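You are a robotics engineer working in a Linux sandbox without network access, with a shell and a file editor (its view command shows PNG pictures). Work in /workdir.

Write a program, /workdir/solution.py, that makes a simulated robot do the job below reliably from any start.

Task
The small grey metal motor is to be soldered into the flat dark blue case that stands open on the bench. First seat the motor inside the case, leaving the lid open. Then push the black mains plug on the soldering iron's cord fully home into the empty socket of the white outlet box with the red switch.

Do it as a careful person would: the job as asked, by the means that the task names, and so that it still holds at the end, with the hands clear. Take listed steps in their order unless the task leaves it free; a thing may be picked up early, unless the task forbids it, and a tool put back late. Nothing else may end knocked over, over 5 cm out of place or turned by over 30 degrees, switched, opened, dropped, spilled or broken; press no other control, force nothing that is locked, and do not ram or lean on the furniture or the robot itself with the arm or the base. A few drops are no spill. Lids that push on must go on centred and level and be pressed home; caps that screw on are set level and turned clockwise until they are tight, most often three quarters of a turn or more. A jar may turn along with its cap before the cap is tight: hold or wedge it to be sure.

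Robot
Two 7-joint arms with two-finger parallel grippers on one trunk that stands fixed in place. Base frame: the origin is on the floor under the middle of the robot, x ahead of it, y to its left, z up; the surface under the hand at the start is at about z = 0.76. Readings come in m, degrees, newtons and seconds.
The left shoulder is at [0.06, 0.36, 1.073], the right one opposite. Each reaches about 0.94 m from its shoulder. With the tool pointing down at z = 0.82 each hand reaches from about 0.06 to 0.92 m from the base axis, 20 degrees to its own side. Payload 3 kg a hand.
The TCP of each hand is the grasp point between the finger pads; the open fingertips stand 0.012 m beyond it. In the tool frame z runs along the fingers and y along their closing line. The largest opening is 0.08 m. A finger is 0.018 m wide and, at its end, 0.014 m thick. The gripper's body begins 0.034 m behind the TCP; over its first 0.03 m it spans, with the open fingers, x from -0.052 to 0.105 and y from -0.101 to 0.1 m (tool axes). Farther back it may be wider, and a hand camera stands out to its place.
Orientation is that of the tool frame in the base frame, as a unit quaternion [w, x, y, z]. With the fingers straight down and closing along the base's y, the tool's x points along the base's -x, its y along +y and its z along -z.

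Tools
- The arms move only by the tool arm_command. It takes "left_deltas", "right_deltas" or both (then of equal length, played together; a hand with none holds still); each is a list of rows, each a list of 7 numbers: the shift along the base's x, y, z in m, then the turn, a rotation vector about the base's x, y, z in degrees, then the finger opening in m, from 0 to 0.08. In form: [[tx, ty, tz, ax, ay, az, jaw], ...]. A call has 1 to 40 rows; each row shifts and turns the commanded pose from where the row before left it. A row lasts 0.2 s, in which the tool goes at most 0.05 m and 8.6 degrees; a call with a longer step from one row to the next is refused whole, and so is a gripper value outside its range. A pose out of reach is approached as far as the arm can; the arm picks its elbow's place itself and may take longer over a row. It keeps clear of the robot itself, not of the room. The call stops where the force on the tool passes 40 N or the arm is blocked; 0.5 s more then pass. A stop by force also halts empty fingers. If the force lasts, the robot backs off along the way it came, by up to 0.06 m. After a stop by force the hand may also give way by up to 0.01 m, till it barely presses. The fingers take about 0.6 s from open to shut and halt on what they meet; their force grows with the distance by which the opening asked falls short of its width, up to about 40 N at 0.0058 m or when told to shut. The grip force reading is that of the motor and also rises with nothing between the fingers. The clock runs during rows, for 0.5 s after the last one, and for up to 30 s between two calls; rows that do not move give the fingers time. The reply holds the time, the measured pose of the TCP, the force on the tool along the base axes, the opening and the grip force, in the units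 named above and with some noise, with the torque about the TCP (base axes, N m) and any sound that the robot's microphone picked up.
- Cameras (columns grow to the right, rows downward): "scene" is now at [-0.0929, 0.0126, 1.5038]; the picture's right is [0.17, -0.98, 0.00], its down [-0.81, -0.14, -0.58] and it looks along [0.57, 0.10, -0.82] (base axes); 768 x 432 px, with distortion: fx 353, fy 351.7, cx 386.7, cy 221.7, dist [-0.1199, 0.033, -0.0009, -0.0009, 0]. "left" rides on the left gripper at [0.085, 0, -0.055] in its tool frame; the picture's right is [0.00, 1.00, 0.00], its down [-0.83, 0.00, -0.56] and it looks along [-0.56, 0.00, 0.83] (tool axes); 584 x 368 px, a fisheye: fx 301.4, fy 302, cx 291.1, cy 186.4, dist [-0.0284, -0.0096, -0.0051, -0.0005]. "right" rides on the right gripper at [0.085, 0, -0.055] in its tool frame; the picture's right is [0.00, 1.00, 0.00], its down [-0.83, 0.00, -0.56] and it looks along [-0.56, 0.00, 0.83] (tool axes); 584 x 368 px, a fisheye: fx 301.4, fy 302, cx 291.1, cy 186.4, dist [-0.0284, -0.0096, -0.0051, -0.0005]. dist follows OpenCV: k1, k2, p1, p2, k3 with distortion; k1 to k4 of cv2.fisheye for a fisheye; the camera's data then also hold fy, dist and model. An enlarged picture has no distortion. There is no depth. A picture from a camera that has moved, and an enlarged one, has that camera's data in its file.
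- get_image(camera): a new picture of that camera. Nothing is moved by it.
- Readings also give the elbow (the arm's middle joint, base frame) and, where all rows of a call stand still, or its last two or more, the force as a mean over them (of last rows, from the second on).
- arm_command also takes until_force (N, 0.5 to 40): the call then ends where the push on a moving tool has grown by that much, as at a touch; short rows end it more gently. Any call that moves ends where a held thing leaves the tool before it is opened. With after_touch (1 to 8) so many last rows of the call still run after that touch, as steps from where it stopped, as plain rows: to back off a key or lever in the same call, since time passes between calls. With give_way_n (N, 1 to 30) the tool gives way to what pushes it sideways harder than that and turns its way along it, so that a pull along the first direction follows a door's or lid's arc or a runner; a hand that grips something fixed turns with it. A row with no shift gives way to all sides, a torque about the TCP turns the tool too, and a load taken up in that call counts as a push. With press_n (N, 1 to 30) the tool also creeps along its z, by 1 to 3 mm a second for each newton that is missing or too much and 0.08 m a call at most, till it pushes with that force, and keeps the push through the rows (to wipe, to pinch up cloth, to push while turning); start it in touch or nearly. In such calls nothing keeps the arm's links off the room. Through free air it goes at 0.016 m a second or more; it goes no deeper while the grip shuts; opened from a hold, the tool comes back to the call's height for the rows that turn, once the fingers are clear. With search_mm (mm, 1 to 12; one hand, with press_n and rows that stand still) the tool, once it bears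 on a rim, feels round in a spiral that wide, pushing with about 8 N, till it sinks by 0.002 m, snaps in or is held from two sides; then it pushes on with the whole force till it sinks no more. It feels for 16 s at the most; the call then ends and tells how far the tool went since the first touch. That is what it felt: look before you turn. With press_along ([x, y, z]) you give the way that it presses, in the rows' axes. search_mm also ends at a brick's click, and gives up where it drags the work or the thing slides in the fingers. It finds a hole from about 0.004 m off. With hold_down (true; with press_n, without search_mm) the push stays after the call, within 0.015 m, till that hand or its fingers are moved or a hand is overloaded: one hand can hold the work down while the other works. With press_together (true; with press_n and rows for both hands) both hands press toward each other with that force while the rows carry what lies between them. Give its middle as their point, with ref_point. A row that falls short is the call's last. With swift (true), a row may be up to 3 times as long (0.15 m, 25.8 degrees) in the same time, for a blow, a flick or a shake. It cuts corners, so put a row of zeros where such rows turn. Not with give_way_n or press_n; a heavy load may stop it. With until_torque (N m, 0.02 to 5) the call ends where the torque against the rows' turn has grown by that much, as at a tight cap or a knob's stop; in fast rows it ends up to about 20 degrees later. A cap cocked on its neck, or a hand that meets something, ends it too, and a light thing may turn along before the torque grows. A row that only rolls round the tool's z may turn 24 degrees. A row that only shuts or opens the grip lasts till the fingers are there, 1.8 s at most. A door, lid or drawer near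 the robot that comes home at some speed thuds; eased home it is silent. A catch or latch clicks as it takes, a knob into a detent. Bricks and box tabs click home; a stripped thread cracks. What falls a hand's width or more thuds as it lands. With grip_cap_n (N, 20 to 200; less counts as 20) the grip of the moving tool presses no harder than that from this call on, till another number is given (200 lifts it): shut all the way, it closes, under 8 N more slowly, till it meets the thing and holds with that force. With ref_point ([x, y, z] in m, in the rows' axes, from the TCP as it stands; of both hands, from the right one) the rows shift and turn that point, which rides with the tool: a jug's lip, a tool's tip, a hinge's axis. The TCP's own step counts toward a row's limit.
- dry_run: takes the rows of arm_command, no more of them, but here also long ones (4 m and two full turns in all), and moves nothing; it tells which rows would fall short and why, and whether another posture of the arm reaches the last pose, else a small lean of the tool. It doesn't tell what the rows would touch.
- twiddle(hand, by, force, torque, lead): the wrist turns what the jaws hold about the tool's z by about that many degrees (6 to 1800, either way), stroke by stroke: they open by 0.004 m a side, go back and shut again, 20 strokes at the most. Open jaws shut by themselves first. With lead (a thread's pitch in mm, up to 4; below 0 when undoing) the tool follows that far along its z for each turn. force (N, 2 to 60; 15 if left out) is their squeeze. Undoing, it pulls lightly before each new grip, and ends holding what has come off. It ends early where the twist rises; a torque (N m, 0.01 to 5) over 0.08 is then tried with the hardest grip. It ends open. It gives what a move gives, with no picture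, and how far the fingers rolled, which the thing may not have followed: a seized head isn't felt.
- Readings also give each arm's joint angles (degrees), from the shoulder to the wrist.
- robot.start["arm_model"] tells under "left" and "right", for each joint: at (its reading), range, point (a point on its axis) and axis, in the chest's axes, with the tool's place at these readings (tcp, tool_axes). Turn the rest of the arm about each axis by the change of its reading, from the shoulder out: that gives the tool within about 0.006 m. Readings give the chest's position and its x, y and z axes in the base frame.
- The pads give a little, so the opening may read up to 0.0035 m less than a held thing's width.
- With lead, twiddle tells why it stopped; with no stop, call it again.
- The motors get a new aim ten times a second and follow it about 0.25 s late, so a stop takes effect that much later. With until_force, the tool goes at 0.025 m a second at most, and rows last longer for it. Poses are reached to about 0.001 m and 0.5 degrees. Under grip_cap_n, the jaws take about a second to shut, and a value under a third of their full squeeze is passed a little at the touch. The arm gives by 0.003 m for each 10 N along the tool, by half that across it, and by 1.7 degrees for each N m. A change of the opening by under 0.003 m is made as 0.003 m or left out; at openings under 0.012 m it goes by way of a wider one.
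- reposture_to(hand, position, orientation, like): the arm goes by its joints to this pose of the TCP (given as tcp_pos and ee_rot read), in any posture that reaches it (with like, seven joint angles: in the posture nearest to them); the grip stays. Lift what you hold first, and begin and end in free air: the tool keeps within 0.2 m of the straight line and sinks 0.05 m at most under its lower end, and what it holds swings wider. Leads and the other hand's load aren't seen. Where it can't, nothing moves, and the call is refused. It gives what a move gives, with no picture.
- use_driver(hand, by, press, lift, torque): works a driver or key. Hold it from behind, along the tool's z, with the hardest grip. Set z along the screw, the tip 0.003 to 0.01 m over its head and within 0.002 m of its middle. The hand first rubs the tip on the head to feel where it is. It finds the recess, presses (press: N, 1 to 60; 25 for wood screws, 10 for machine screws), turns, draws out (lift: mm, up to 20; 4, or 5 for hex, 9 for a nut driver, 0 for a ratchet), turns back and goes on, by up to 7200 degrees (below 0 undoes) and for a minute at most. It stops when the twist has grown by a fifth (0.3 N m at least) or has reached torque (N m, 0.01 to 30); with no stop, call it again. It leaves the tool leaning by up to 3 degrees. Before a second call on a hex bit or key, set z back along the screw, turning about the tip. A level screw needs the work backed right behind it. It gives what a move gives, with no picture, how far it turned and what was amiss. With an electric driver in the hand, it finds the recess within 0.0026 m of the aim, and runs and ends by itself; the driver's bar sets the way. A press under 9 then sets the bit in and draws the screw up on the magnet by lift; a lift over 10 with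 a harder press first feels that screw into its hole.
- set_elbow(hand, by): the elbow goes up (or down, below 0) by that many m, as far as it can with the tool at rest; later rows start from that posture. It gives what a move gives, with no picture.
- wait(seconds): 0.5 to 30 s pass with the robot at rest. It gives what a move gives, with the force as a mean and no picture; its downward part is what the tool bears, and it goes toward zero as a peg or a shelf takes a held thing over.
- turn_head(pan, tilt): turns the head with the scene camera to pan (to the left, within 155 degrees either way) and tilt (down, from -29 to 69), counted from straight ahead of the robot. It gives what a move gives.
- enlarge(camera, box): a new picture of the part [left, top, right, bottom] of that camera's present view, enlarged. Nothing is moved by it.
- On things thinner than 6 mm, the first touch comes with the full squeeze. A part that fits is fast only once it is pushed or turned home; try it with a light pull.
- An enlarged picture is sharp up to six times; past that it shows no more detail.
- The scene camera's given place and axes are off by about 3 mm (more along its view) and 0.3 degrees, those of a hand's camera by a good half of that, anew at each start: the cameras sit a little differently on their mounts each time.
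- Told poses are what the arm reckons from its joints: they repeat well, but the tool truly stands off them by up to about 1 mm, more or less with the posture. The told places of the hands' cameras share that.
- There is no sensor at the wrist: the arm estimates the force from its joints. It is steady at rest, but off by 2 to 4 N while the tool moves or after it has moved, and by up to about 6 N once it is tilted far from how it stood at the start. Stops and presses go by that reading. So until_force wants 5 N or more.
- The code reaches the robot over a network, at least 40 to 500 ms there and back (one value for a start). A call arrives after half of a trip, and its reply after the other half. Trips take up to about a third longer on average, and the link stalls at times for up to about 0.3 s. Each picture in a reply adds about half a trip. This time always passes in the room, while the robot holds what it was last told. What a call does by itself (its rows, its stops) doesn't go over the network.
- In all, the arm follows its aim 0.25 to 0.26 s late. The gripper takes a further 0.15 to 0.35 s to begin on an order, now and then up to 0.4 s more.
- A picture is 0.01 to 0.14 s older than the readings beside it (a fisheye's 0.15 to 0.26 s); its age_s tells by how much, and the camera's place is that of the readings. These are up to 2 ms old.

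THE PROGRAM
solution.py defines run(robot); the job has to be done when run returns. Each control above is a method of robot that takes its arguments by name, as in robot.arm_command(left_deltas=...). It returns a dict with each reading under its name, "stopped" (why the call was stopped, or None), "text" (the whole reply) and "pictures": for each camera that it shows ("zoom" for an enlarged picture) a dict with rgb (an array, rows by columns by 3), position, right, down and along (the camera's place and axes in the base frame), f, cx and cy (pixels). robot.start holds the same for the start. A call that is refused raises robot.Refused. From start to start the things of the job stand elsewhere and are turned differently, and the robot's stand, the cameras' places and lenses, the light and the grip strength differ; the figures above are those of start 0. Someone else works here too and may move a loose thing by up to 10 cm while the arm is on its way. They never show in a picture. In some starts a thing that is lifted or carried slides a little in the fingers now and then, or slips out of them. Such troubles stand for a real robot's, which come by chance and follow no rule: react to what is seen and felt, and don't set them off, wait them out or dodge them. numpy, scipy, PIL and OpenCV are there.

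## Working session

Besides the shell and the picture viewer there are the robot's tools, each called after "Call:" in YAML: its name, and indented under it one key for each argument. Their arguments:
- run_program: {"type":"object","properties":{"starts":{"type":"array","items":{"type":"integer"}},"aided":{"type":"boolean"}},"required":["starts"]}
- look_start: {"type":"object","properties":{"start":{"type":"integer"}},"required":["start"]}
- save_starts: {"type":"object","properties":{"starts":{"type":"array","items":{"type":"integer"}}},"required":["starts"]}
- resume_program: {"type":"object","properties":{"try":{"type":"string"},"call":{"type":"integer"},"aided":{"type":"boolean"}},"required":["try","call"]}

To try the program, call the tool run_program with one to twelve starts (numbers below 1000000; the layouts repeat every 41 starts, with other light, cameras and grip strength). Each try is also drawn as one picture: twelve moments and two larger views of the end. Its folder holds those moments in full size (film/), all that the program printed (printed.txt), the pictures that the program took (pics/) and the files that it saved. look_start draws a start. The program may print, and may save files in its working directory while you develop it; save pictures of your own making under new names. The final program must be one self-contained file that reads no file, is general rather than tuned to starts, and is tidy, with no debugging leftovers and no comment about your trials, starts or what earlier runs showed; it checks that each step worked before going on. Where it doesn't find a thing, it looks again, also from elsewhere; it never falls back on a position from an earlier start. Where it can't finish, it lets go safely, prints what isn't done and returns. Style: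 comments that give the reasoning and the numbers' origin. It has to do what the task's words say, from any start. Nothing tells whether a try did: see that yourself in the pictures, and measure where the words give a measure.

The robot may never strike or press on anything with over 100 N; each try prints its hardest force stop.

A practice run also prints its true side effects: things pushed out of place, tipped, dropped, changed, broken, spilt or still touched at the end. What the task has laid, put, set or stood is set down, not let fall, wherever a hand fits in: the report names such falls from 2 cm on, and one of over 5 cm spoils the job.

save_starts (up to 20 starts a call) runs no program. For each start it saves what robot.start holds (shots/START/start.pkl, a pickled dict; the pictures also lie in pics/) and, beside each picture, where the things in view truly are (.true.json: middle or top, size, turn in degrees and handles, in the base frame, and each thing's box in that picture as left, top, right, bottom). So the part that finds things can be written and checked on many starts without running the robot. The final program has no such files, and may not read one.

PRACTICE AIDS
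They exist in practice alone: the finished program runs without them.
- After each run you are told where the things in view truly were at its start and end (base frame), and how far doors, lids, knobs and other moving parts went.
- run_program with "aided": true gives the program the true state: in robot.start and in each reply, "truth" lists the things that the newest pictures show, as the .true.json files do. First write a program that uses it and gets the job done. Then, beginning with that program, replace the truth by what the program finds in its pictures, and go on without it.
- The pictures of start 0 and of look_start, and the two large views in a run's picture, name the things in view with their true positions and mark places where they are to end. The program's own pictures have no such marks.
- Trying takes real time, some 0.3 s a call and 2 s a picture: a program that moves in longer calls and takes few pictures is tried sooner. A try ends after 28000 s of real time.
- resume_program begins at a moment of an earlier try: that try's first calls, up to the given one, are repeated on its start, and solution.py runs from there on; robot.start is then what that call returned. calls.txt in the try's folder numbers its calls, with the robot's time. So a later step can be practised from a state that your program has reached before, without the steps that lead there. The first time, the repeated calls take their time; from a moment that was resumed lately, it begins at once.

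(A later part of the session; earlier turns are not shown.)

Call:
run_program:
  starts: [30,31,32,33,34,35,36,37,38,39,40]

```text
start 30: the program ran to its end; ended at 421 s after 259 calls; force stops 0; side effects: none; picture: runs/030_start30/film.png
truly, at the start (base frame, m): small motor middle [0.423, 0.192, 0.77], turned 17.0 degrees; flat bit case middle [0.559, -0.09, 0.768], turned 149.0 degrees; soldering iron plug middle [0.721, -0.034, 0.781], turned -137.0 degrees; socket middle [0.885, -0.06, 0.79], turned -90.0 degrees; bit case lid middle [0.597, -0.112, 0.816], turned to 95.0 degrees (shut 0.0, open 95.0); steel parts dish middle [0.67, -0.28, 0.77], turned -90.0 degrees; nipper handle middle [0.715, 0.24, 0.778], turned to 29.8 degrees (shut 0.0, open 30.0); large screwdriver middle [0.71, 0.235, 0.771], turned -15.0 degrees; soldering iron cord middle [0.605, 0.189, 0.764]; small screwdriver middle [0.733, 0.192, 0.767], turned -18.0 degrees; white solvent dish middle [0.59, -0.39, 0.777], turned -90.0 degrees; wire nippers middle [0.708, 0.287, 0.767], turned 5.0 degrees; blue bottle cap middle [0.75, -0.395, 0.871], turned -90.0 degrees; red test probe middle [0.77, 0.268, 0.77], turned -137.0 degrees; old toothbrush middle [0.793, 0.254, 0.767], turned -37.0 degrees; black test probe middle [0.759, 0.339, 0.766], turned 10.0 degrees
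truly, at the end (base frame, m): small motor middle [0.561, -0.091, 0.774], turned -31.0 degrees; flat bit case middle [0.559, -0.09, 0.768], turned 149.0 degrees; soldering iron plug middle [0.885, -0.06, 0.804], turned -90.0 degrees; socket middle [0.885, -0.06, 0.79], turned -90.0 degrees; blue bottle cap middle [0.75, -0.395, 0.871], turned -90.0 degrees; bit case lid middle [0.597, -0.112, 0.816], turned to 95.0 degrees (shut 0.0, open 95.0); soldering iron cord middle [0.639, 0.177, 0.771]; steel parts dish middle [0.67, -0.28, 0.77], turned -90.0 degrees; large screwdriver middle [0.71, 0.235, 0.771], turned -15.0 degrees; white solvent dish middle [0.59, -0.39, 0.777], turned -90.0 degrees; nipper handle middle [0.715, 0.24, 0.778], turned to 29.8 degrees (shut 0.0, open 30.0); alcohol bottle middle [0.75, -0.395, 0.818], turned -90.0 degrees; small screwdriver middle [0.733, 0.192, 0.767], turned -18.0 degrees; wire nippers middle [0.708, 0.287, 0.767], turned 5.0 degrees; spliced stiff wire middle [0.772, -0.294, 0.763], turned -82.0 degrees; red test probe middle [0.77, 0.268, 0.77], turned -137.0 degrees
truly, parts that move: bit case lid turns from 0 (shut) to 95 (open) degrees: 95 at the start, 95 to 95 on the way, 95 at the end; nipper handle turns from 0 (shut) to 30 (open) degrees: 29.8 at the start, 29.8 to 29.8 on the way, 29.8 at the end; iron temperature wheel turns from -125 (shut) to 125 (open) degrees: 25 at the start, 25 to 25 on the way, 25 at the end; bench outlet switch turns from -12 (shut) to 12 (open) degrees: -12 at the start, -12 to -12 on the way, -12 at the end; tweezer leaf turns from 0 (shut) to 3 (open) degrees: 3.2 at the start, 3.2 to 3.2 on the way, 3.2 at the end; stand solder reel turns from -720 (shut) to 720 (open) degrees: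 0 at the start, 0 to 0 on the way, 0 at the end; parts box lid turns from 0 (shut) to 110 (open) degrees: 91 at the start, 91 to 91 on the way, 91 at the end
Setback: stopped in row 9 (left hand): the held thing left the tool; the commanded pose is now the measured one
Setback: stopped in row 15 (left hand): the held thing left the tool; the commanded pose is now the measured one
Setback: stopped in row 5 (right hand): the held thing left the tool; the commanded pose is now the measured one
Done.

start 31: the program ran to its end; ended at 227 s after 123 calls; force stops 0; side effects: none; picture: runs/030_start31/film.png
truly, at the start (base frame, m): small motor middle [0.465, 0.068, 0.77], turned 57.0 degrees; flat bit case middle [0.611, 0.143, 0.768], turned -142.0 degrees; soldering iron plug middle [0.755, 0.159, 0.781], turned 81.0 degrees; socket middle [0.885, 0.09, 0.79], turned -90.0 degrees; blue bottle cap middle [0.75, -0.245, 0.871], turned -90.0 degrees; alcohol bottle middle [0.75, -0.245, 0.818], turned -90.0 degrees; white solvent dish middle [0.59, -0.24, 0.777], turned -90.0 degrees; steel parts dish middle [0.67, -0.13, 0.77], turned -90.0 degrees; bit case lid middle [0.645, 0.17, 0.816], turned to 95.0 degrees (shut 0.0, open 95.0); soldering iron cord middle [0.618, 0.34, 0.764]; large screwdriver middle [0.71, 0.385, 0.771], turned -15.0 degrees; spliced stiff wire middle [0.772, -0.144, 0.763], turned -82.0 degrees; test lamp middle [0.84, -0.095, 0.784], turned -85.0 degrees; nipper handle middle [0.716, 0.39, 0.778], turned to 29.8 degrees (shut 0.0, open 30.0); small screwdriver middle [0.733, 0.342, 0.767], turned -18.0 degrees; wire nippers middle [0.708, 0.437, 0.767], turned 5.0 degrees
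truly, at the end (base frame, m): small motor middle [0.615, 0.14, 0.775], turned 38.0 degrees; flat bit case middle [0.611, 0.143, 0.768], turned -142.0 degrees; soldering iron plug middle [0.885, 0.09, 0.804], turned -90.0 degrees; socket middle [0.885, 0.09, 0.79], turned -90.0 degrees; blue bottle cap middle [0.75, -0.245, 0.871], turned -90.0 degrees; bit case lid middle [0.645, 0.17, 0.816], turned to 95.0 degrees (shut 0.0, open 95.0); soldering iron cord middle [0.624, 0.331, 0.768]; steel parts dish middle [0.67, -0.13, 0.77], turned -90.0 degrees; large screwdriver middle [0.71, 0.385, 0.771], turned -15.0 degrees; white solvent dish middle [0.59, -0.24, 0.777], turned -90.0 degrees; alcohol bottle middle [0.75, -0.245, 0.818], turned -90.0 degrees; nipper handle middle [0.716, 0.39, 0.778], turned to 29.8 degrees (shut 0.0, open 30.0); small screwdriver middle [0.733, 0.342, 0.767], turned -18.0 degrees; spliced stiff wire middle [0.772, -0.144, 0.763], turned -82.0 degrees; wire nippers middle [0.708, 0.437, 0.767], turned 5.0 degrees; red test probe middle [0.77, 0.418, 0.77], turned -137.0 degrees
truly, parts that move: bit case lid turns from 0 (shut) to 95 (open) degrees: 95 at the start, 95 to 95 on the way, 95 at the end; nipper handle turns from 0 (shut) to 30 (open) degrees: 29.8 at the start, 29.8 to 29.8 on the way, 29.8 at the end; tweezer leaf turns from 0 (shut) to 3 (open) degrees: 3.2 at the start, 3.2 to 3.2 on the way, 3.2 at the end; bench outlet switch turns from -12 (shut) to 12 (open) degrees: -12 at the start, -12 to -12 on the way, -12 at the end; stand solder reel turns from -720 (shut) to 720 (open) degrees: 0 at the start, 0 to 0 on the way, 0 at the end; salvage drawer slides from 0 (shut) to 105 (open) mm: 0 at the start, 0 to 0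 on the way, 0 at the end; sleeves drawer slides from 0 (shut) to 105 (open) mm: 0 at the start, 0 to 0 on the way, 0 at the end; cells drawer slides from 0 (shut) to 105 (open) mm: 0 at the start, 0 to 0 on the way, 0 at the end
Done.

start 32: the program ran to its end; ended at 258 s after 147 calls; force stops 0; side effects: none; picture: runs/030_start32/film.png
truly, at the start (base frame, m): small motor middle [0.698, -0.016, 0.77], turned 9.0 degrees; flat bit case middle [0.572, -0.096, 0.768], turned -41.0 degrees; soldering iron plug middle [0.629, 0.111, 0.781], turned 86.0 degrees; socket middle [0.885, -0.01, 0.79], turned -90.0 degrees; blue bottle cap middle [0.75, -0.345, 0.871], turned -90.0 degrees; soldering iron cord middle [0.608, 0.261, 0.765]; large screwdriver middle [0.71, 0.285, 0.771], turned -15.0 degrees; bit case lid middle [0.539, -0.067, 0.816], turned to 95.0 degrees (shut 0.0, open 95.0); white solvent dish middle [0.59, -0.34, 0.777], turned -90.0 degrees; steel parts dish middle [0.67, -0.23, 0.77], turned -90.0 degrees; nipper handle middle [0.715, 0.29, 0.778], turned to 29.8 degrees (shut 0.0, open 30.0); small screwdriver middle [0.733, 0.242, 0.767], turned -18.0 degrees; alcohol bottle middle [0.75, -0.345, 0.818], turned -90.0 degrees; wire nippers middle [0.708, 0.337, 0.767], turned 5.0 degrees; spliced stiff wire middle [0.772, -0.244, 0.763], turned -82.0 degrees; red test probe middle [0.77, 0.318, 0.77], turned -137.0 degrees
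truly, at the end (base frame, m): small motor middle [0.581, -0.102, 0.775], turned -41.0 degrees; flat bit case middle [0.572, -0.096, 0.768], turned -41.0 degrees; soldering iron plug middle [0.885, -0.01, 0.804], turned -90.0 degrees; socket middle [0.885, -0.01, 0.79], turned -90.0 degrees; blue bottle cap middle [0.75, -0.345, 0.871], turned -90.0 degrees; soldering iron cord middle [0.617, 0.214, 0.773]; bit case lid middle [0.539, -0.067, 0.816], turned to 95.0 degrees (shut 0.0, open 95.0); steel parts dish middle [0.67, -0.23, 0.77], turned -90.0 degrees; large screwdriver middle [0.71, 0.285, 0.771], turned -15.0 degrees; white solvent dish middle [0.59, -0.34, 0.777], turned -90.0 degrees; nipper handle middle [0.715, 0.29, 0.778], turned to 29.8 degrees (shut 0.0, open 30.0); alcohol bottle middle [0.75, -0.345, 0.818], turned -90.0 degrees; small screwdriver middle [0.733, 0.242, 0.767], turned -18.0 degrees; spliced stiff wire middle [0.772, -0.244, 0.763], turned -82.0 degrees; wire nippers middle [0.708, 0.337, 0.767], turned 5.0 degrees; red test probe middle [0.77, 0.318, 0.77], turned -138.0 degrees
truly, parts that move: bit case lid turns from 0 (shut) to 95 (open) degrees: 95 at the start, 95 to 95 on the way, 95 at the end; nipper handle turns from 0 (shut) to 30 (open) degrees: 29.8 at the start, 29.8 to 29.8 on the way, 29.8 at the end; iron temperature wheel turns from -125 (shut) to 125 (open) degrees: 25 at the start, 25 to 25 on the way, 25 at the end; bench outlet switch turns from -12 (shut) to 12 (open) degrees: -12 at the start, -12 to -12 on the way, -12 at the end; tweezer leaf turns from 0 (shut) to 3 (open) degrees: 3.2 at the start, 3.2 to 3.2 on the way, 3.2 at the end; stand solder reel turns from -720 (shut) to 720 (open) degrees: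 0 at the start, 0 to 0 on the way, 0 at the end; cells drawer slides from 0 (shut) to 105 (open) mm: 0 at the start, 0 to 0 on the way, 0 at the end; salvage drawer slides from 0 (shut) to 105 (open) mm: 0 at the start, 0 to 0 on the way, 0 at the end
Setback: stopped in row 5 (left hand): the held thing left the tool; the commanded pose is now the measured one
Done.

start 33: the program ran to its end; ended at 210 s after 113 calls; force stops 0; side effects: none; picture: runs/030_start33/film.png
truly, at the start (base frame, m): small motor middle [0.469, 0.28, 0.77], turned 29.0 degrees; flat bit case middle [0.56, -0.038, 0.768], turned -169.0 degrees; soldering iron plug middle [0.595, 0.181, 0.781], turned 105.0 degrees; socket middle [0.885, 0.04, 0.79], turned -90.0 degrees; blue bottle cap middle [0.75, -0.295, 0.871], turned -90.0 degrees; soldering iron cord middle [0.596, 0.306, 0.765]; large screwdriver middle [0.71, 0.335, 0.771], turned -15.0 degrees; bit case lid middle [0.603, -0.03, 0.816], turned to 95.0 degrees (shut 0.0, open 95.0); steel parts dish middle [0.67, -0.18, 0.77], turned -90.0 degrees; white solvent dish middle [0.59, -0.29, 0.777], turned -90.0 degrees; nipper handle middle [0.715, 0.34, 0.778], turned to 29.8 degrees (shut 0.0, open 30.0); alcohol bottle middle [0.75, -0.295, 0.818], turned -90.0 degrees; small screwdriver middle [0.733, 0.292, 0.767], turned -18.0 degrees; wire nippers middle [0.708, 0.387, 0.767], turned 5.0 degrees; spliced stiff wire middle [0.772, -0.194, 0.763], turned -82.0 degrees; red test probe middle [0.77, 0.368, 0.77], turned -137.0 degrees
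truly, at the end (base frame, m): small motor middle [0.559, -0.03, 0.775], turned 12.0 degrees; flat bit case middle [0.56, -0.038, 0.768], turned -169.0 degrees; soldering iron plug middle [0.885, 0.04, 0.804], turned -90.0 degrees; socket middle [0.885, 0.04, 0.79], turned -90.0 degrees; blue bottle cap middle [0.75, -0.295, 0.871], turned -90.0 degrees; bit case lid middle [0.603, -0.03, 0.816], turned to 95.0 degrees (shut 0.0, open 95.0); soldering iron cord middle [0.635, 0.269, 0.774]; steel parts dish middle [0.67, -0.18, 0.77], turned -90.0 degrees; large screwdriver middle [0.71, 0.335, 0.771], turned -15.0 degrees; white solvent dish middle [0.59, -0.29, 0.777], turned -90.0 degrees; nipper handle middle [0.716, 0.34, 0.778], turned to 29.8 degrees (shut 0.0, open 30.0); alcohol bottle middle [0.75, -0.295, 0.818], turned -90.0 degrees; small screwdriver middle [0.733, 0.292, 0.767], turned -18.0 degrees; wire nippers middle [0.708, 0.387, 0.767], turned 5.0 degrees; spliced stiff wire middle [0.772, -0.194, 0.763], turned -82.0 degrees; red test probe middle [0.77, 0.368, 0.77], turned -138.0 degrees
truly, parts that move: bit case lid turns from 0 (shut) to 95 (open) degrees: 95 at the start, 95 to 95 on the way, 95 at the end; nipper handle turns from 0 (shut) to 30 (open) degrees: 29.8 at the start, 29.8 to 29.8 on the way, 29.8 at the end; tweezer leaf turns from 0 (shut) to 3 (open) degrees: 3.2 at the start, 3.2 to 3.2 on the way, 3.2 at the end; iron temperature wheel turns from -125 (shut) to 125 (open) degrees: 25 at the start, 25 to 25 on the way, 25 at the end; bench outlet switch turns from -12 (shut) to 12 (open) degrees: -12 at the start, -12 to -12 on the way, -12 at the end; stand solder reel turns from -720 (shut) to 720 (open) degrees: 0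 at the start, 0 to 0 on the way, 0 at the end; cells drawer slides from 0 (shut) to 105 (open) mm: 0 at the start, 0 to 0 on the way, 0 at the end; salvage drawer slides from 0 (shut) to 105 (open) mm: 0 at the start, 0 to 0 on the way, 0 at the end
Done.

start 34: the program ran to its end; ended at 876 s after 538 calls; force stops 0; side effects: none; picture: runs/030_start34/film.png
truly, at the start (base frame, m): small motor middle [0.475, 0.347, 0.77], turned -59.0 degrees; flat bit case middle [0.751, 0.132, 0.768], turned -64.0 degrees; soldering iron plug middle [0.644, 0.173, 0.781], turned 26.0 degrees; socket middle [0.935, 0.09, 0.79], turned -90.0 degrees; blue bottle cap middle [0.8, -0.245, 0.871], turned -90.0 degrees; white solvent dish middle [0.64, -0.24, 0.777], turned -90.0 degrees; steel parts dish middle [0.72, -0.13, 0.77], turned -90.0 degrees; alcohol bottle middle [0.8, -0.245, 0.818], turned -90.0 degrees; large screwdriver middle [0.76, 0.385, 0.771], turned -15.0 degrees; soldering iron cord middle [0.677, 0.321, 0.767]; spliced stiff wire middle [0.822, -0.144, 0.763], turned -82.0 degrees; wire nippers middle [0.758, 0.437, 0.767], turned 5.0 degrees; nipper handle middle [0.766, 0.39, 0.778], turned to 29.8 degrees (shut 0.0, open 30.0); bit case lid middle [0.732, 0.171, 0.816], turned to 95.0 degrees (shut 0.0, open 95.0); small screwdriver middle [0.783, 0.342, 0.767], turned -18.0 degrees; test lamp middle [0.89, -0.095, 0.784], turned -85.0 degrees
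truly, at the end (base frame, m): small motor middle [0.66, 0.127, 0.774], turned -55.0 degrees; flat bit case middle [0.634, 0.113, 0.768], turned -13.0 degrees; soldering iron plug middle [0.935, 0.09, 0.804], turned -90.0 degrees; socket middle [0.935, 0.09, 0.79], turned -90.0 degrees; blue bottle cap middle [0.8, -0.245, 0.871], turned -90.0 degrees; steel parts dish middle [0.72, -0.13, 0.77], turned -90.0 degrees; large screwdriver middle [0.76, 0.385, 0.771], turned -15.0 degrees; bit case lid middle [0.591, 0.123, 0.816], turned to 95.0 degrees (shut 0.0, open 95.0); white solvent dish middle [0.64, -0.24, 0.777], turned -90.0 degrees; soldering iron cord middle [0.699, 0.188, 0.772]; alcohol bottle middle [0.8, -0.245, 0.818], turned -90.0 degrees; nipper handle middle [0.766, 0.39, 0.778], turned to 29.8 degrees (shut 0.0, open 30.0); small screwdriver middle [0.783, 0.342, 0.767], turned -18.0 degrees; spliced stiff wire middle [0.822, -0.144, 0.763], turned -82.0 degrees; wire nippers middle [0.758, 0.437, 0.767], turned 5.0 degrees; red test probe middle [0.82, 0.419, 0.77], turned -138.0 degrees
truly, parts that move: nipper handle turns from 0 (shut) to 30 (open) degrees: 29.8 at the start, 29.8 to 29.8 on the way, 29.8 at the end; bit case lid turns from 0 (shut) to 95 (open) degrees: 95 at the start, 95 to 95 on the way, 95 at the end; iron temperature wheel turns from -125 (shut) to 125 (open) degrees: 25 at the start, 25 to 25 on the way, 25 at the end; tweezer leaf turns from 0 (shut) to 3 (open) degrees: 3.2 at the start, 3.2 to 3.2 on the way, 3.2 at the end; bench outlet switch turns from -12 (shut) to 12 (open) degrees: -12 at the start, -12 to -12 on the way, -12 at the end; cells drawer slides from 0 (shut) to 105 (open) mm: 0 at the start, 0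 to 0 on the way, 0 at the end; capacitors drawer slides from 0 (shut) to 105 (open) mm: 0 at the start, 0 to 0 on the way, 0 at the end; sleeves drawer slides from 0 (shut) to 105 (open) mm: 0 at the start, 0 to 0 on the way, 0 at the end
Done.

start 35: the program ran to its end; ended at 277 s after 173 calls; force stops 0; side effects: none; picture: runs/030_start35/film.png
truly, at the start (base frame, m): small motor middle [0.359, -0.09, 0.77], turned -82.0 degrees; flat bit case middle [0.726, -0.086, 0.768], turned 19.0 degrees; soldering iron plug middle [0.758, 0.048, 0.781], turned -90.0 degrees; socket middle [0.885, -0.01, 0.79], turned -90.0 degrees; blue bottle cap middle [0.75, -0.345, 0.871], turned -90.0 degrees; white solvent dish middle [0.59, -0.34, 0.777], turned -90.0 degrees; soldering iron cord middle [0.607, 0.239, 0.764]; large screwdriver middle [0.71, 0.285, 0.771], turned -15.0 degrees; alcohol bottle middle [0.75, -0.345, 0.818], turned -90.0 degrees; nipper handle middle [0.715, 0.29, 0.778], turned to 29.8 degrees (shut 0.0, open 30.0); steel parts dish middle [0.67, -0.23, 0.77], turned -90.0 degrees; small screwdriver middle [0.733, 0.242, 0.767], turned -18.0 degrees; bit case lid middle [0.684, -0.1, 0.816], turned to 95.0 degrees (shut 0.0, open 95.0); wire nippers middle [0.708, 0.337, 0.767], turned 5.0 degrees; spliced stiff wire middle [0.772, -0.244, 0.763], turned -82.0 degrees; red test probe middle [0.77, 0.318, 0.77], turned -137.0 degrees
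truly, at the end (base frame, m): small motor middle [0.741, -0.081, 0.775], turned 19.0 degrees; flat bit case middle [0.726, -0.086, 0.768], turned 19.0 degrees; soldering iron plug middle [0.885, -0.01, 0.804], turned -90.0 degrees; socket middle [0.885, -0.01, 0.79], turned -90.0 degrees; blue bottle cap middle [0.75, -0.345, 0.871], turned -90.0 degrees; bit case lid middle [0.684, -0.1, 0.816], turned to 95.0 degrees (shut 0.0, open 95.0); soldering iron cord middle [0.649, 0.221, 0.767]; steel parts dish middle [0.67, -0.23, 0.77], turned -90.0 degrees; large screwdriver middle [0.71, 0.285, 0.771], turned -15.0 degrees; white solvent dish middle [0.59, -0.34, 0.777], turned -90.0 degrees; nipper handle middle [0.715, 0.29, 0.778], turned to 29.8 degrees (shut 0.0, open 30.0); alcohol bottle middle [0.75, -0.345, 0.818], turned -90.0 degrees; small screwdriver middle [0.733, 0.242, 0.767], turned -18.0 degrees; wire nippers middle [0.708, 0.337, 0.767], turned 5.0 degrees; spliced stiff wire middle [0.772, -0.244, 0.763], turned -82.0 degrees; red test probe middle [0.77, 0.318, 0.77], turned -137.0 degrees
truly, parts that move: nipper handle turns from 0 (shut) to 30 (open) degrees: 29.8 at the start, 29.8 to 29.8 on the way, 29.8 at the end; bit case lid turns from 0 (shut) to 95 (open) degrees: 95 at the start, 95 to 95 on the way, 95 at the end; iron temperature wheel turns from -125 (shut) to 125 (open) degrees: 25 at the start, 25 to 25 on the way, 25 at the end; bench outlet switch turns from -12 (shut) to 12 (open) degrees: -12 at the start, -12 to -12 on the way, -12 at the end; cells drawer slides from 0 (shut) to 105 (open) mm: 0 at the start, 0 to 0 on the way, 0 at the end; stand solder reel turns from -720 (shut) to 720 (open) degrees: 0 at the start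, 0 to 0 on the way, 0 at the end; parts box lid turns from 0 (shut) to 110 (open) degrees: 91 at the start, 91 to 91 on the way, 91 at the end
Done.

start 36: the program ran to its end; ended at 260 s after 176 calls; force stops 0; side effects: none; picture: runs/030_start36/film.png
truly, at the start (base frame, m): small motor middle [0.702, 0.054, 0.77], turned 128.0 degrees; flat bit case middle [0.618, 0.149, 0.768], turned -166.0 degrees; soldering iron plug middle [0.733, -0.091, 0.781], turned 103.0 degrees; socket middle [0.885, 0.04, 0.79], turned -90.0 degrees; blue bottle cap middle [0.75, -0.295, 0.871], turned -90.0 degrees; large screwdriver middle [0.71, 0.335, 0.771], turned -15.0 degrees; nipper handle middle [0.715, 0.34, 0.778], turned to 29.8 degrees (shut 0.0, open 30.0); soldering iron cord middle [0.642, 0.255, 0.764]; wire nippers middle [0.708, 0.387, 0.767], turned 5.0 degrees; bit case lid middle [0.661, 0.16, 0.816], turned to 95.0 degrees (shut 0.0, open 95.0); small screwdriver middle [0.733, 0.292, 0.767], turned -18.0 degrees; white solvent dish middle [0.59, -0.29, 0.777], turned -90.0 degrees; alcohol bottle middle [0.75, -0.295, 0.818], turned -90.0 degrees; red test probe middle [0.77, 0.368, 0.77], turned -137.0 degrees; steel parts dish middle [0.67, -0.18, 0.77], turned -90.0 degrees; black test probe middle [0.759, 0.439, 0.766], turned 10.0 degrees
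truly, at the end (base frame, m): small motor middle [0.612, 0.156, 0.775], turned 15.0 degrees; flat bit case middle [0.618, 0.149, 0.768], turned -166.0 degrees; soldering iron plug middle [0.885, 0.04, 0.804], turned -90.0 degrees; socket middle [0.885, 0.04, 0.79], turned -90.0 degrees; bit case lid middle [0.661, 0.16, 0.816], turned to 95.0 degrees (shut 0.0, open 95.0); blue bottle cap middle [0.75, -0.295, 0.871], turned -90.0 degrees; soldering iron cord middle [0.651, 0.262, 0.767]; steel parts dish middle [0.67, -0.18, 0.77], turned -90.0 degrees; large screwdriver middle [0.71, 0.335, 0.771], turned -15.0 degrees; white solvent dish middle [0.59, -0.29, 0.777], turned -90.0 degrees; nipper handle middle [0.715, 0.34, 0.778], turned to 29.8 degrees (shut 0.0, open 30.0); alcohol bottle middle [0.75, -0.295, 0.818], turned -90.0 degrees; small screwdriver middle [0.733, 0.292, 0.767], turned -18.0 degrees; wire nippers middle [0.708, 0.387, 0.767], turned 5.0 degrees; spliced stiff wire middle [0.772, -0.194, 0.763], turned -82.0 degrees; red test probe middle [0.77, 0.368, 0.77], turned -138.0 degrees
truly, parts that move: nipper handle turns from 0 (shut) to 30 (open) degrees: 29.8 at the start, 29.8 to 29.8 on the way, 29.8 at the end; bit case lid turns from 0 (shut) to 95 (open) degrees: 95 at the start, 95 to 95 on the way, 95 at the end; tweezer leaf turns from 0 (shut) to 3 (open) degrees: 3.2 at the start, 3.2 to 3.2 on the way, 3.2 at the end; iron temperature wheel turns from -125 (shut) to 125 (open) degrees: 25 at the start, 25 to 25 on the way, 25 at the end; bench outlet switch turns from -12 (shut) to 12 (open) degrees: -12 at the start, -12 to -12 on the way, -12 at the end; cells drawer slides from 0 (shut) to 105 (open) mm: 0 at the start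, 0 to 0 on the way, 0 at the end; capacitors drawer slides from 0 (shut) to 105 (open) mm: 0 at the start, 0 to 0 on the way, 0 at the end; relays drawer slides from 0 (shut) to 105 (open) mm: 0 at the start, 0 to 0 on the way, 0 at the end
Setback: stopped in row 4 (left hand): the held thing left the tool; the commanded pose is now the measured one
Done.

start 37: the program ran to its end; ended at 164 s after 125 calls; force stops 0; side effects: none; picture: runs/030_start37/film.png
truly, at the start (base frame, m): small motor middle [0.451, -0.091, 0.77], turned -55.0 degrees; flat bit case middle [0.547, 0.013, 0.768], turned -161.0 degrees; soldering iron plug middle [0.755, 0.15, 0.781], turned 26.0 degrees; socket middle [0.885, 0.04, 0.79], turned -90.0 degrees; blue bottle cap middle [0.75, -0.295, 0.871], turned -90.0 degrees; large screwdriver middle [0.71, 0.335, 0.771], turned -15.0 degrees; soldering iron cord middle [0.613, 0.29, 0.765]; nipper handle middle [0.715, 0.34, 0.778], turned to 29.8 degrees (shut 0.0, open 30.0); wire nippers middle [0.708, 0.387, 0.767], turned 5.0 degrees; alcohol bottle middle [0.75, -0.295, 0.818], turned -90.0 degrees; steel parts dish middle [0.67, -0.18, 0.77], turned -90.0 degrees; small screwdriver middle [0.733, 0.292, 0.767], turned -18.0 degrees; white solvent dish middle [0.59, -0.29, 0.777], turned -90.0 degrees; bit case lid middle [0.589, 0.027, 0.816], turned to 95.0 degrees (shut 0.0, open 95.0); red test probe middle [0.77, 0.368, 0.77], turned -137.0 degrees; spliced stiff wire middle [0.772, -0.194, 0.763], turned -82.0 degrees
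truly, at the end (base frame, m): small motor middle [0.547, 0.013, 0.775], turned 19.0 degrees; flat bit case middle [0.547, 0.013, 0.768], turned -161.0 degrees; soldering iron plug middle [0.885, 0.04, 0.804], turned -90.0 degrees; socket middle [0.885, 0.04, 0.79], turned -90.0 degrees; blue bottle cap middle [0.75, -0.295, 0.871], turned -90.0 degrees; soldering iron cord middle [0.618, 0.275, 0.769]; steel parts dish middle [0.67, -0.18, 0.77], turned -90.0 degrees; large screwdriver middle [0.71, 0.335, 0.771], turned -15.0 degrees; white solvent dish middle [0.59, -0.29, 0.777], turned -90.0 degrees; bit case lid middle [0.589, 0.027, 0.816], turned to 95.0 degrees (shut 0.0, open 95.0); nipper handle middle [0.715, 0.34, 0.778], turned to 29.8 degrees (shut 0.0, open 30.0); alcohol bottle middle [0.75, -0.295, 0.818], turned -90.0 degrees; small screwdriver middle [0.733, 0.292, 0.767], turned -18.0 degrees; wire nippers middle [0.708, 0.387, 0.767], turned 5.0 degrees; spliced stiff wire middle [0.772, -0.194, 0.763], turned -82.0 degrees; red test probe middle [0.77, 0.368, 0.77], turned -137.0 degrees
truly, parts that move: nipper handle turns from 0 (shut) to 30 (open) degrees: 29.8 at the start, 29.8 to 29.8 on the way, 29.8 at the end; bit case lid turns from 0 (shut) to 95 (open) degrees: 95 at the start, 95 to 95 on the way, 95 at the end; tweezer leaf turns from 0 (shut) to 3 (open) degrees: 3.2 at the start, 3.2 to 3.2 on the way, 3.2 at the end; iron temperature wheel turns from -125 (shut) to 125 (open) degrees: 25 at the start, 25 to 25 on the way, 25 at the end; bench outlet switch turns from -12 (shut) to 12 (open) degrees: -12 at the start, -12 to -12 on the way, -12 at the end; stand solder reel turns from -720 (shut) to 720 (open) degrees: 0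 at the start, 0 to 0 on the way, 0 at the end; salvage drawer slides from 0 (shut) to 105 (open) mm: 0 at the start, 0 to 0 on the way, 0 at the end; cells drawer slides from 0 (shut) to 105 (open) mm: 0 at the start, 0 to 0 on the way, 0 at the end
Done.

start 38: the program did not end by itself; ended at 118 s after 69 calls; force stops 0; side effects: small motor is still touched; picture: runs/030_start38/film.png
truly, at the start (base frame, m): small motor middle [0.289, 0.108, 0.77], turned -179.0 degrees; flat bit case middle [0.698, 0.028, 0.768], turned -41.0 degrees; soldering iron plug middle [0.644, 0.136, 0.781], turned 136.0 degrees; socket middle [0.885, 0.09, 0.79], turned -90.0 degrees; blue bottle cap middle [0.75, -0.245, 0.871], turned -90.0 degrees; white solvent dish middle [0.59, -0.24, 0.777], turned -90.0 degrees; steel parts dish middle [0.67, -0.13, 0.77], turned -90.0 degrees; alcohol bottle middle [0.75, -0.245, 0.818], turned -90.0 degrees; soldering iron cord middle [0.606, 0.355, 0.765]; large screwdriver middle [0.71, 0.385, 0.771], turned -15.0 degrees; spliced stiff wire middle [0.772, -0.144, 0.763], turned -82.0 degrees; bit case lid middle [0.665, 0.057, 0.816], turned to 95.0 degrees (shut 0.0, open 95.0); nipper handle middle [0.715, 0.39, 0.778], turned to 29.8 degrees (shut 0.0, open 30.0); small screwdriver middle [0.733, 0.342, 0.767], turned -18.0 degrees; wire nippers middle [0.708, 0.437, 0.767], turned 5.0 degrees; test lamp middle [0.84, -0.095, 0.784], turned -85.0 degrees
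truly, at the end (base frame, m): small motor middle [0.729, 0.0, 0.883], turned 139.0 degrees; flat bit case middle [0.698, 0.028, 0.768], turned -41.0 degrees; soldering iron plug middle [0.644, 0.136, 0.781], turned 136.0 degrees; socket middle [0.885, 0.09, 0.79], turned -90.0 degrees; bit case lid middle [0.665, 0.057, 0.816], turned to 95.0 degrees (shut 0.0, open 95.0); bench outlet switch middle [0.886, 0.024, 0.796], turned to -12.0 degrees (shut -12.0, open 12.0); test lamp middle [0.84, -0.095, 0.784], turned -85.0 degrees; steel parts dish middle [0.67, -0.13, 0.77], turned -90.0 degrees; spliced stiff wire middle [0.772, -0.144, 0.763], turned -82.0 degrees; blue bottle cap middle [0.75, -0.245, 0.871], turned -90.0 degrees; alcohol bottle middle [0.75, -0.245, 0.818], turned -90.0 degrees; white solvent dish middle [0.59, -0.24, 0.777], turned -90.0 degrees; cells drawer middle [1.089, -0.071, 0.889], slid to 0.0 (shut 0.0, open 0.105); capacitors drawer middle [1.089, -0.071, 0.834], slid to 0.0 (shut 0.0, open 0.105); black bit tray middle [0.922, 0.287, 0.772], turned -93.0 degrees; worn soldering tip middle [0.904, 0.292, 0.767], turned -113.0 degrees
truly, parts that move: bit case lid turns from 0 (shut) to 95 (open) degrees: 95 at the start, 95 to 95 on the way, 95 at the end; nipper handle turns from 0 (shut) to 30 (open) degrees: 29.8 at the start, 29.8 to 29.8 on the way, 29.8 at the end; iron temperature wheel turns from -125 (shut) to 125 (open) degrees: 25 at the start, 25 to 25 on the way, 25 at the end; tweezer leaf turns from 0 (shut) to 3 (open) degrees: 3.2 at the start, 3.2 to 3.2 on the way, 3.2 at the end; bench outlet switch turns from -12 (shut) to 12 (open) degrees: -12 at the start, -12 to -12 on the way, -12 at the end; cells drawer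 slides from 0 (shut) to 105 (open) mm: 0 at the start, 0 to 0 on the way, 0 at the end; capacitors drawer slides from 0 (shut) to 105 (open) mm: 0 at the start, 0 to 0 on the way, 0 at the end
Setback: the motor isn't where it was

start 39: the program ran to its end; ended at 193 s after 110 calls; force stops 0; side effects: none; picture: runs/030_start39/film.png
truly, at the start (base frame, m): small motor middle [0.335, 0.128, 0.77], turned -130.0 degrees; flat bit case middle [0.742, -0.064, 0.768], turned 95.0 degrees; soldering iron plug middle [0.662, 0.072, 0.781], turned -122.0 degrees; socket middle [0.885, -0.01, 0.79], turned -90.0 degrees; large screwdriver middle [0.71, 0.285, 0.771], turned -15.0 degrees; soldering iron cord middle [0.587, 0.246, 0.764]; nipper handle middle [0.715, 0.29, 0.778], turned to 29.8 degrees (shut 0.0, open 30.0); wire nippers middle [0.708, 0.337, 0.767], turned 5.0 degrees; small screwdriver middle [0.733, 0.242, 0.767], turned -18.0 degrees; red meter plug middle [0.781, 0.442, 0.793], turned -87.0 degrees; black test probe middle [0.759, 0.389, 0.766], turned 10.0 degrees; blue bottle cap middle [0.75, -0.345, 0.871], turned -90.0 degrees; red test probe middle [0.77, 0.318, 0.77], turned -137.0 degrees; black meter plug middle [0.78, 0.46, 0.793], turned -87.0 degrees; black meter lead middle [0.673, 0.481, 0.763]; tweezer leaf middle [0.702, 0.479, 0.769], turned to 3.2 degrees (shut 0.0, open 3.0)
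truly, at the end (base frame, m): small motor middle [0.746, -0.068, 0.775], turned -85.0 degrees; flat bit case middle [0.742, -0.064, 0.768], turned 95.0 degrees; soldering iron plug middle [0.885, -0.01, 0.804], turned -90.0 degrees; socket middle [0.885, -0.01, 0.79], turned -90.0 degrees; blue bottle cap middle [0.75, -0.345, 0.871], turned -90.0 degrees; soldering iron cord middle [0.649, 0.228, 0.766]; steel parts dish middle [0.67, -0.23, 0.77], turned -90.0 degrees; bit case lid middle [0.746, -0.108, 0.816], turned to 95.0 degrees (shut 0.0, open 95.0); large screwdriver middle [0.71, 0.285, 0.771], turned -15.0 degrees; white solvent dish middle [0.59, -0.34, 0.777], turned -90.0 degrees; nipper handle middle [0.715, 0.29, 0.778], turned to 29.8 degrees (shut 0.0, open 30.0); alcohol bottle middle [0.75, -0.345, 0.818], turned -90.0 degrees; small screwdriver middle [0.733, 0.242, 0.767], turned -18.0 degrees; wire nippers middle [0.708, 0.337, 0.767], turned 5.0 degrees; spliced stiff wire middle [0.772, -0.244, 0.763], turned -82.0 degrees; red test probe middle [0.77, 0.318, 0.77], turned -137.0 degrees
truly, parts that move: nipper handle turns from 0 (shut) to 30 (open) degrees: 29.8 at the start, 29.8 to 29.8 on the way, 29.8 at the end; tweezer leaf turns from 0 (shut) to 3 (open) degrees: 3.2 at the start, 3.2 to 3.2 on the way, 3.2 at the end; iron temperature wheel turns from -125 (shut) to 125 (open) degrees: 25 at the start, 25 to 25 on the way, 25 at the end; bit case lid turns from 0 (shut) to 95 (open) degrees: 95 at the start, 95 to 95 on the way, 95 at the end; bench outlet switch turns from -12 (shut) to 12 (open) degrees: -12 at the start, -12 to -12 on the way, -12 at the end; stand solder reel turns from -720 (shut) to 720 (open) degrees: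 0 at the start, 0 to 0 on the way, 0 at the end; parts box lid turns from 0 (shut) to 110 (open) degrees: 91 at the start, 91 to 91 on the way, 91 at the end
Done.

start 40: the program ran to its end; ended at 212 s after 122 calls; force stops 0; side effects: none; picture: runs/030_start40/film.png
truly, at the start (base frame, m): small motor middle [0.491, 0.177, 0.77], turned 6.0 degrees; flat bit case middle [0.541, -0.075, 0.768], turned 161.0 degrees; soldering iron plug middle [0.718, -0.033, 0.781], turned -58.0 degrees; socket middle [0.885, 0.04, 0.79], turned -90.0 degrees; bit case lid middle [0.583, -0.089, 0.816], turned to 95.0 degrees (shut 0.0, open 95.0); white solvent dish middle [0.59, -0.29, 0.777], turned -90.0 degrees; steel parts dish middle [0.67, -0.18, 0.77], turned -90.0 degrees; blue bottle cap middle [0.75, -0.295, 0.871], turned -90.0 degrees; soldering iron cord middle [0.586, 0.256, 0.765]; large screwdriver middle [0.71, 0.335, 0.771], turned -15.0 degrees; alcohol bottle middle [0.75, -0.295, 0.818], turned -90.0 degrees; nipper handle middle [0.715, 0.34, 0.778], turned to 29.8 degrees (shut 0.0, open 30.0); spliced stiff wire middle [0.772, -0.194, 0.763], turned -82.0 degrees; small screwdriver middle [0.733, 0.292, 0.767], turned -18.0 degrees; wire nippers middle [0.708, 0.387, 0.767], turned 5.0 degrees; red test probe middle [0.77, 0.368, 0.77], turned -137.0 degrees
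truly, at the end (base frame, m): small motor middle [0.541, -0.079, 0.775], turned -18.0 degrees; flat bit case middle [0.541, -0.075, 0.768], turned 161.0 degrees; soldering iron plug middle [0.885, 0.04, 0.804], turned -90.0 degrees; socket middle [0.885, 0.04, 0.79], turned -90.0 degrees; bit case lid middle [0.583, -0.089, 0.816], turned to 95.0 degrees (shut 0.0, open 95.0); blue bottle cap middle [0.75, -0.295, 0.871], turned -90.0 degrees; soldering iron cord middle [0.616, 0.266, 0.769]; steel parts dish middle [0.67, -0.18, 0.77], turned -90.0 degrees; large screwdriver middle [0.71, 0.335, 0.771], turned -15.0 degrees; white solvent dish middle [0.59, -0.29, 0.777], turned -90.0 degrees; nipper handle middle [0.715, 0.34, 0.778], turned to 29.8 degrees (shut 0.0, open 30.0); alcohol bottle middle [0.75, -0.295, 0.818], turned -90.0 degrees; small screwdriver middle [0.733, 0.292, 0.767], turned -18.0 degrees; spliced stiff wire middle [0.772, -0.194, 0.763], turned -82.0 degrees; wire nippers middle [0.708, 0.387, 0.767], turned 5.0 degrees; red test probe middle [0.77, 0.368, 0.77], turned -137.0 degrees
truly, parts that move: bit case lid turns from 0 (shut) to 95 (open) degrees: 95 at the start, 95 to 95 on the way, 95 at the end; nipper handle turns from 0 (shut) to 30 (open) degrees: 29.8 at the start, 29.8 to 29.8 on the way, 29.8 at the end; tweezer leaf turns from 0 (shut) to 3 (open) degrees: 3.2 at the start, 3.2 to 3.2 on the way, 3.2 at the end; iron temperature wheel turns from -125 (shut) to 125 (open) degrees: 25 at the start, 25 to 25 on the way, 25 at the end; bench outlet switch turns from -12 (shut) to 12 (open) degrees: -12 at the start, -12 to -12 on the way, -12 at the end; stand solder reel turns from -720 (shut) to 720 (open) degrees: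 0 at the start, 0 to 0 on the way, 0 at the end; cells drawer slides from 0 (shut) to 105 (open) mm: 0 at the start, 0 to 0 on the way, 0 at the end; salvage drawer slides from 0 (shut) to 105 (open) mm: 0 at the start, 0 to 0 on the way, 0 at the end
Done.
```

```bash
cd /workdir; ls runs/030_start38 runs/030_start38/pics | head -60; cat runs/030_start38/printed.txt; tail -8 runs/030_start38/calls.txt | cut -c1-300; uptime; free -g
```

```text
runs/030_start38:
calls.txt
film
film.png
pics
printed.txt
solution.py

runs/030_start38/pics:
000_left.json
000_left.png
000_right.json
000_right.png
000_scene.json
000_scene.png
007_scene.json
007_scene.png
008_zoom.json
008_zoom.png
014_left.json
014_left.png
015_right.json
015_right.png
016_zoom.json
016_zoom.png
017_zoom.json
017_zoom.png
018_scene.json
018_scene.png
019_zoom.json
019_zoom.png
020_zoom.json
020_zoom.png
021_zoom.json
021_zoom.png
022_zoom.json
022_zoom.png
023_zoom.json
023_zoom.png
025_zoom.json
025_zoom.png
026_zoom.json
026_zoom.png
036_left.json
036_left.png
037_zoom.json
037_zoom.png
042_left.json
042_left.png
050_left.json
050_left.png
051_right.json
051_right.png
052_scene.json
052_scene.png
053_zoom.json
053_zoom.png
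054_zoom.json
054_zoom.png
055_zoom.json
Setback: the motor isn't where it was
62 102.9 s dry_run
63 104.7 s arm_command
64 106.4 s arm_command
65 106.6 s get_image
66 108.7 s arm_command
67 110.6 s arm_command
68 112.5 s arm_command
69 118.2 s arm_command
 11:04:18 up  9:35,  0 users,  load average: 0.19, 0.35, 1.25
               total        used        free      shared  buff/cache   available
Mem:               3           0           3           0           0           3
Swap:              0           0           0
```

View /workdir/runs/030_start34/film.png

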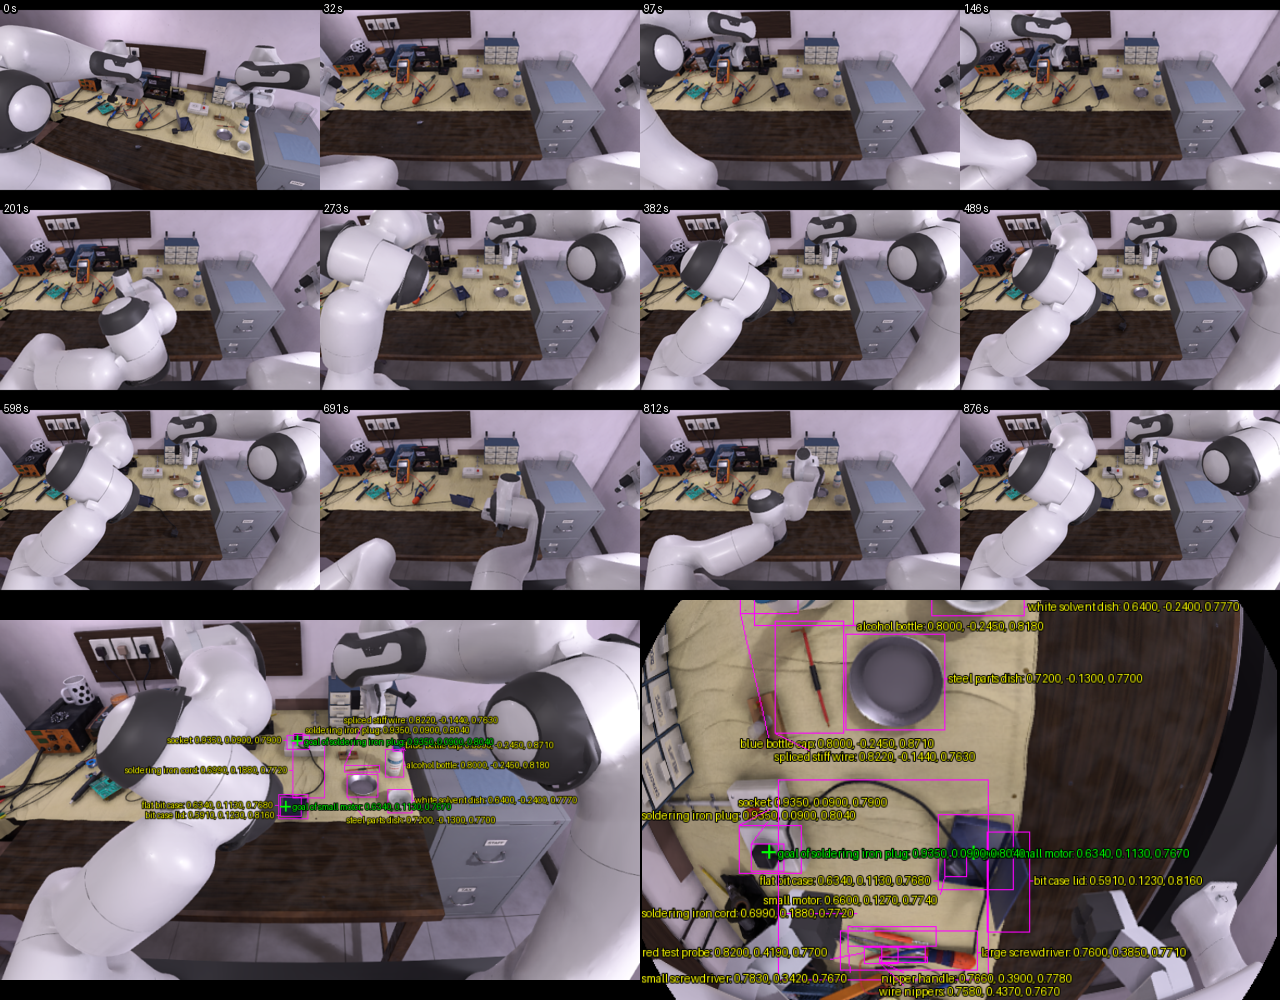

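```bash
cd /workdir && cat /sys/fs/cgroup/memory.events /sys/fs/cgroup/memory.max /sys/fs/cgroup/memory.peak 2>&1 | head -12; dmesg 2>&1 | tail -5; nproc; ls -la --time-style=full-iso runs/030_start3[6-9]/printed.txt runs/030_start3[6-9]/calls.txt runs/030_start38/film.png; ls -la --time-style=full-iso runs/030_start38/pics | tail -4; ls runs/030_start38/film; cat dev/replay.py
```

```text
cat: /sys/fs/cgroup/memory.events: No such file or directory
cat: /sys/fs/cgroup/memory.max: No such file or directory
cat: /sys/fs/cgroup/memory.peak: No such file or directory
bash: line 377: dmesg: command not found
2
-rw-r--r-- 1 agent agent    3711 1970-01-01 00:00:00.000000000 +0000 runs/030_start36/calls.txt
-rw-r--r-- 1 agent agent     118 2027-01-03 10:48:12.347819138 +0000 runs/030_start36/printed.txt
-rw-r--r-- 1 agent agent    2574 1970-01-01 00:00:00.000000000 +0000 runs/030_start37/calls.txt
-rw-r--r-- 1 agent agent       6 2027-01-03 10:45:06.983812364 +0000 runs/030_start37/printed.txt
-rw-r--r-- 1 agent agent    1343 1970-01-01 00:00:00.000000000 +0000 runs/030_start38/calls.txt
-rw-r--r-- 1 agent agent 1570999 1970-01-01 00:00:00.000000000 +0000 runs/030_start38/film.png
-rw-r--r-- 1 agent agent      38 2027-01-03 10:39:31.347800096 +0000 runs/030_start38/printed.txt
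-rw-r--r-- 1 agent agent    2238 1970-01-01 00:00:00.000000000 +0000 runs/030_start39/calls.txt
-rw-r--r-- 1 agent agent       6 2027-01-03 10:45:40.715813596 +0000 runs/030_start39/printed.txt
-rw-r--r-- 1 agent agent    198 1970-01-01 00:00:00.000000000 +0000 074_zoom.json
-rw-r--r-- 1 agent agent 453662 1970-01-01 00:00:00.000000000 +0000 074_zoom.png
-rw-r--r-- 1 agent agent    277 1970-01-01 00:00:00.000000000 +0000 079_right.json
-rw-r--r-- 1 agent agent 307194 1970-01-01 00:00:00.000000000 +0000 079_right.png
00_0s.png
01_10s.png
02_20s.png
03_28s.png
04_44s.png
05_54s.png
06_66s.png
07_77s.png
08_93s.png
09_98s.png
10_111s.png
11_118s.png
# replay.py try [ncalls]: run the current core offline on a recorded try, as long as the calls agree
import sys,os,pickle,numpy as np,cv2
class End(BaseException): pass
def records(run):
    f=open(f'/workdir/runs/{run}/rec.pkl','rb'); out=[]
    while True:
        try: out.append(pickle.load(f))
        except (EOFError,pickle.UnpicklingError): return out
def unpack(r):
    d=dict(r); d['pictures']={k:{**p,'rgb':cv2.imdecode(p['rgb'],1)} for k,p in r['pictures'].items()}; return d
class Replay:
    class Refused(Exception): pass
    def __init__(s,run,stop=10**9):
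        s.R=records(run); s.start=unpack(s.R[0][2]); s.i=0; s.stop=stop
    def __getattr__(s,name):
        def f(**kw):
            s.i+=1
            if s.i>=len(s.R) or s.i>s.stop: raise End('end at %d'%s.i)
            c,k,r=s.R[s.i]
            if c!=name or k.get('camera')!=kw.get('camera'): raise End(f'diverged at {s.i}: {name} vs {c}')
            if isinstance(r,str): raise s.Refused(r)
            return unpack(r)
        return f
def load(run,stop=10**9,wrap=True,src='/workdir/dev/core.py'):
    os.makedirs('/tmp/rp',exist_ok=True); os.chdir('/tmp/rp'); G={}
    exec(compile(open(src).read()+(open('/workdir/dev/logwrap.py').read().replace("open('rec.pkl','wb')","open('/dev/null','wb')") if wrap else ''),'core','exec'),G)
    G['_pack']=lambda r:None
    return G,Replay(run,stop)
if __name__=='__main__':
    G,R=load(sys.argv[1],int(sys.argv[2]) if len(sys.argv)>2 else 10**9)
    try: G['run'](R)
    except End as e: print(e)
```

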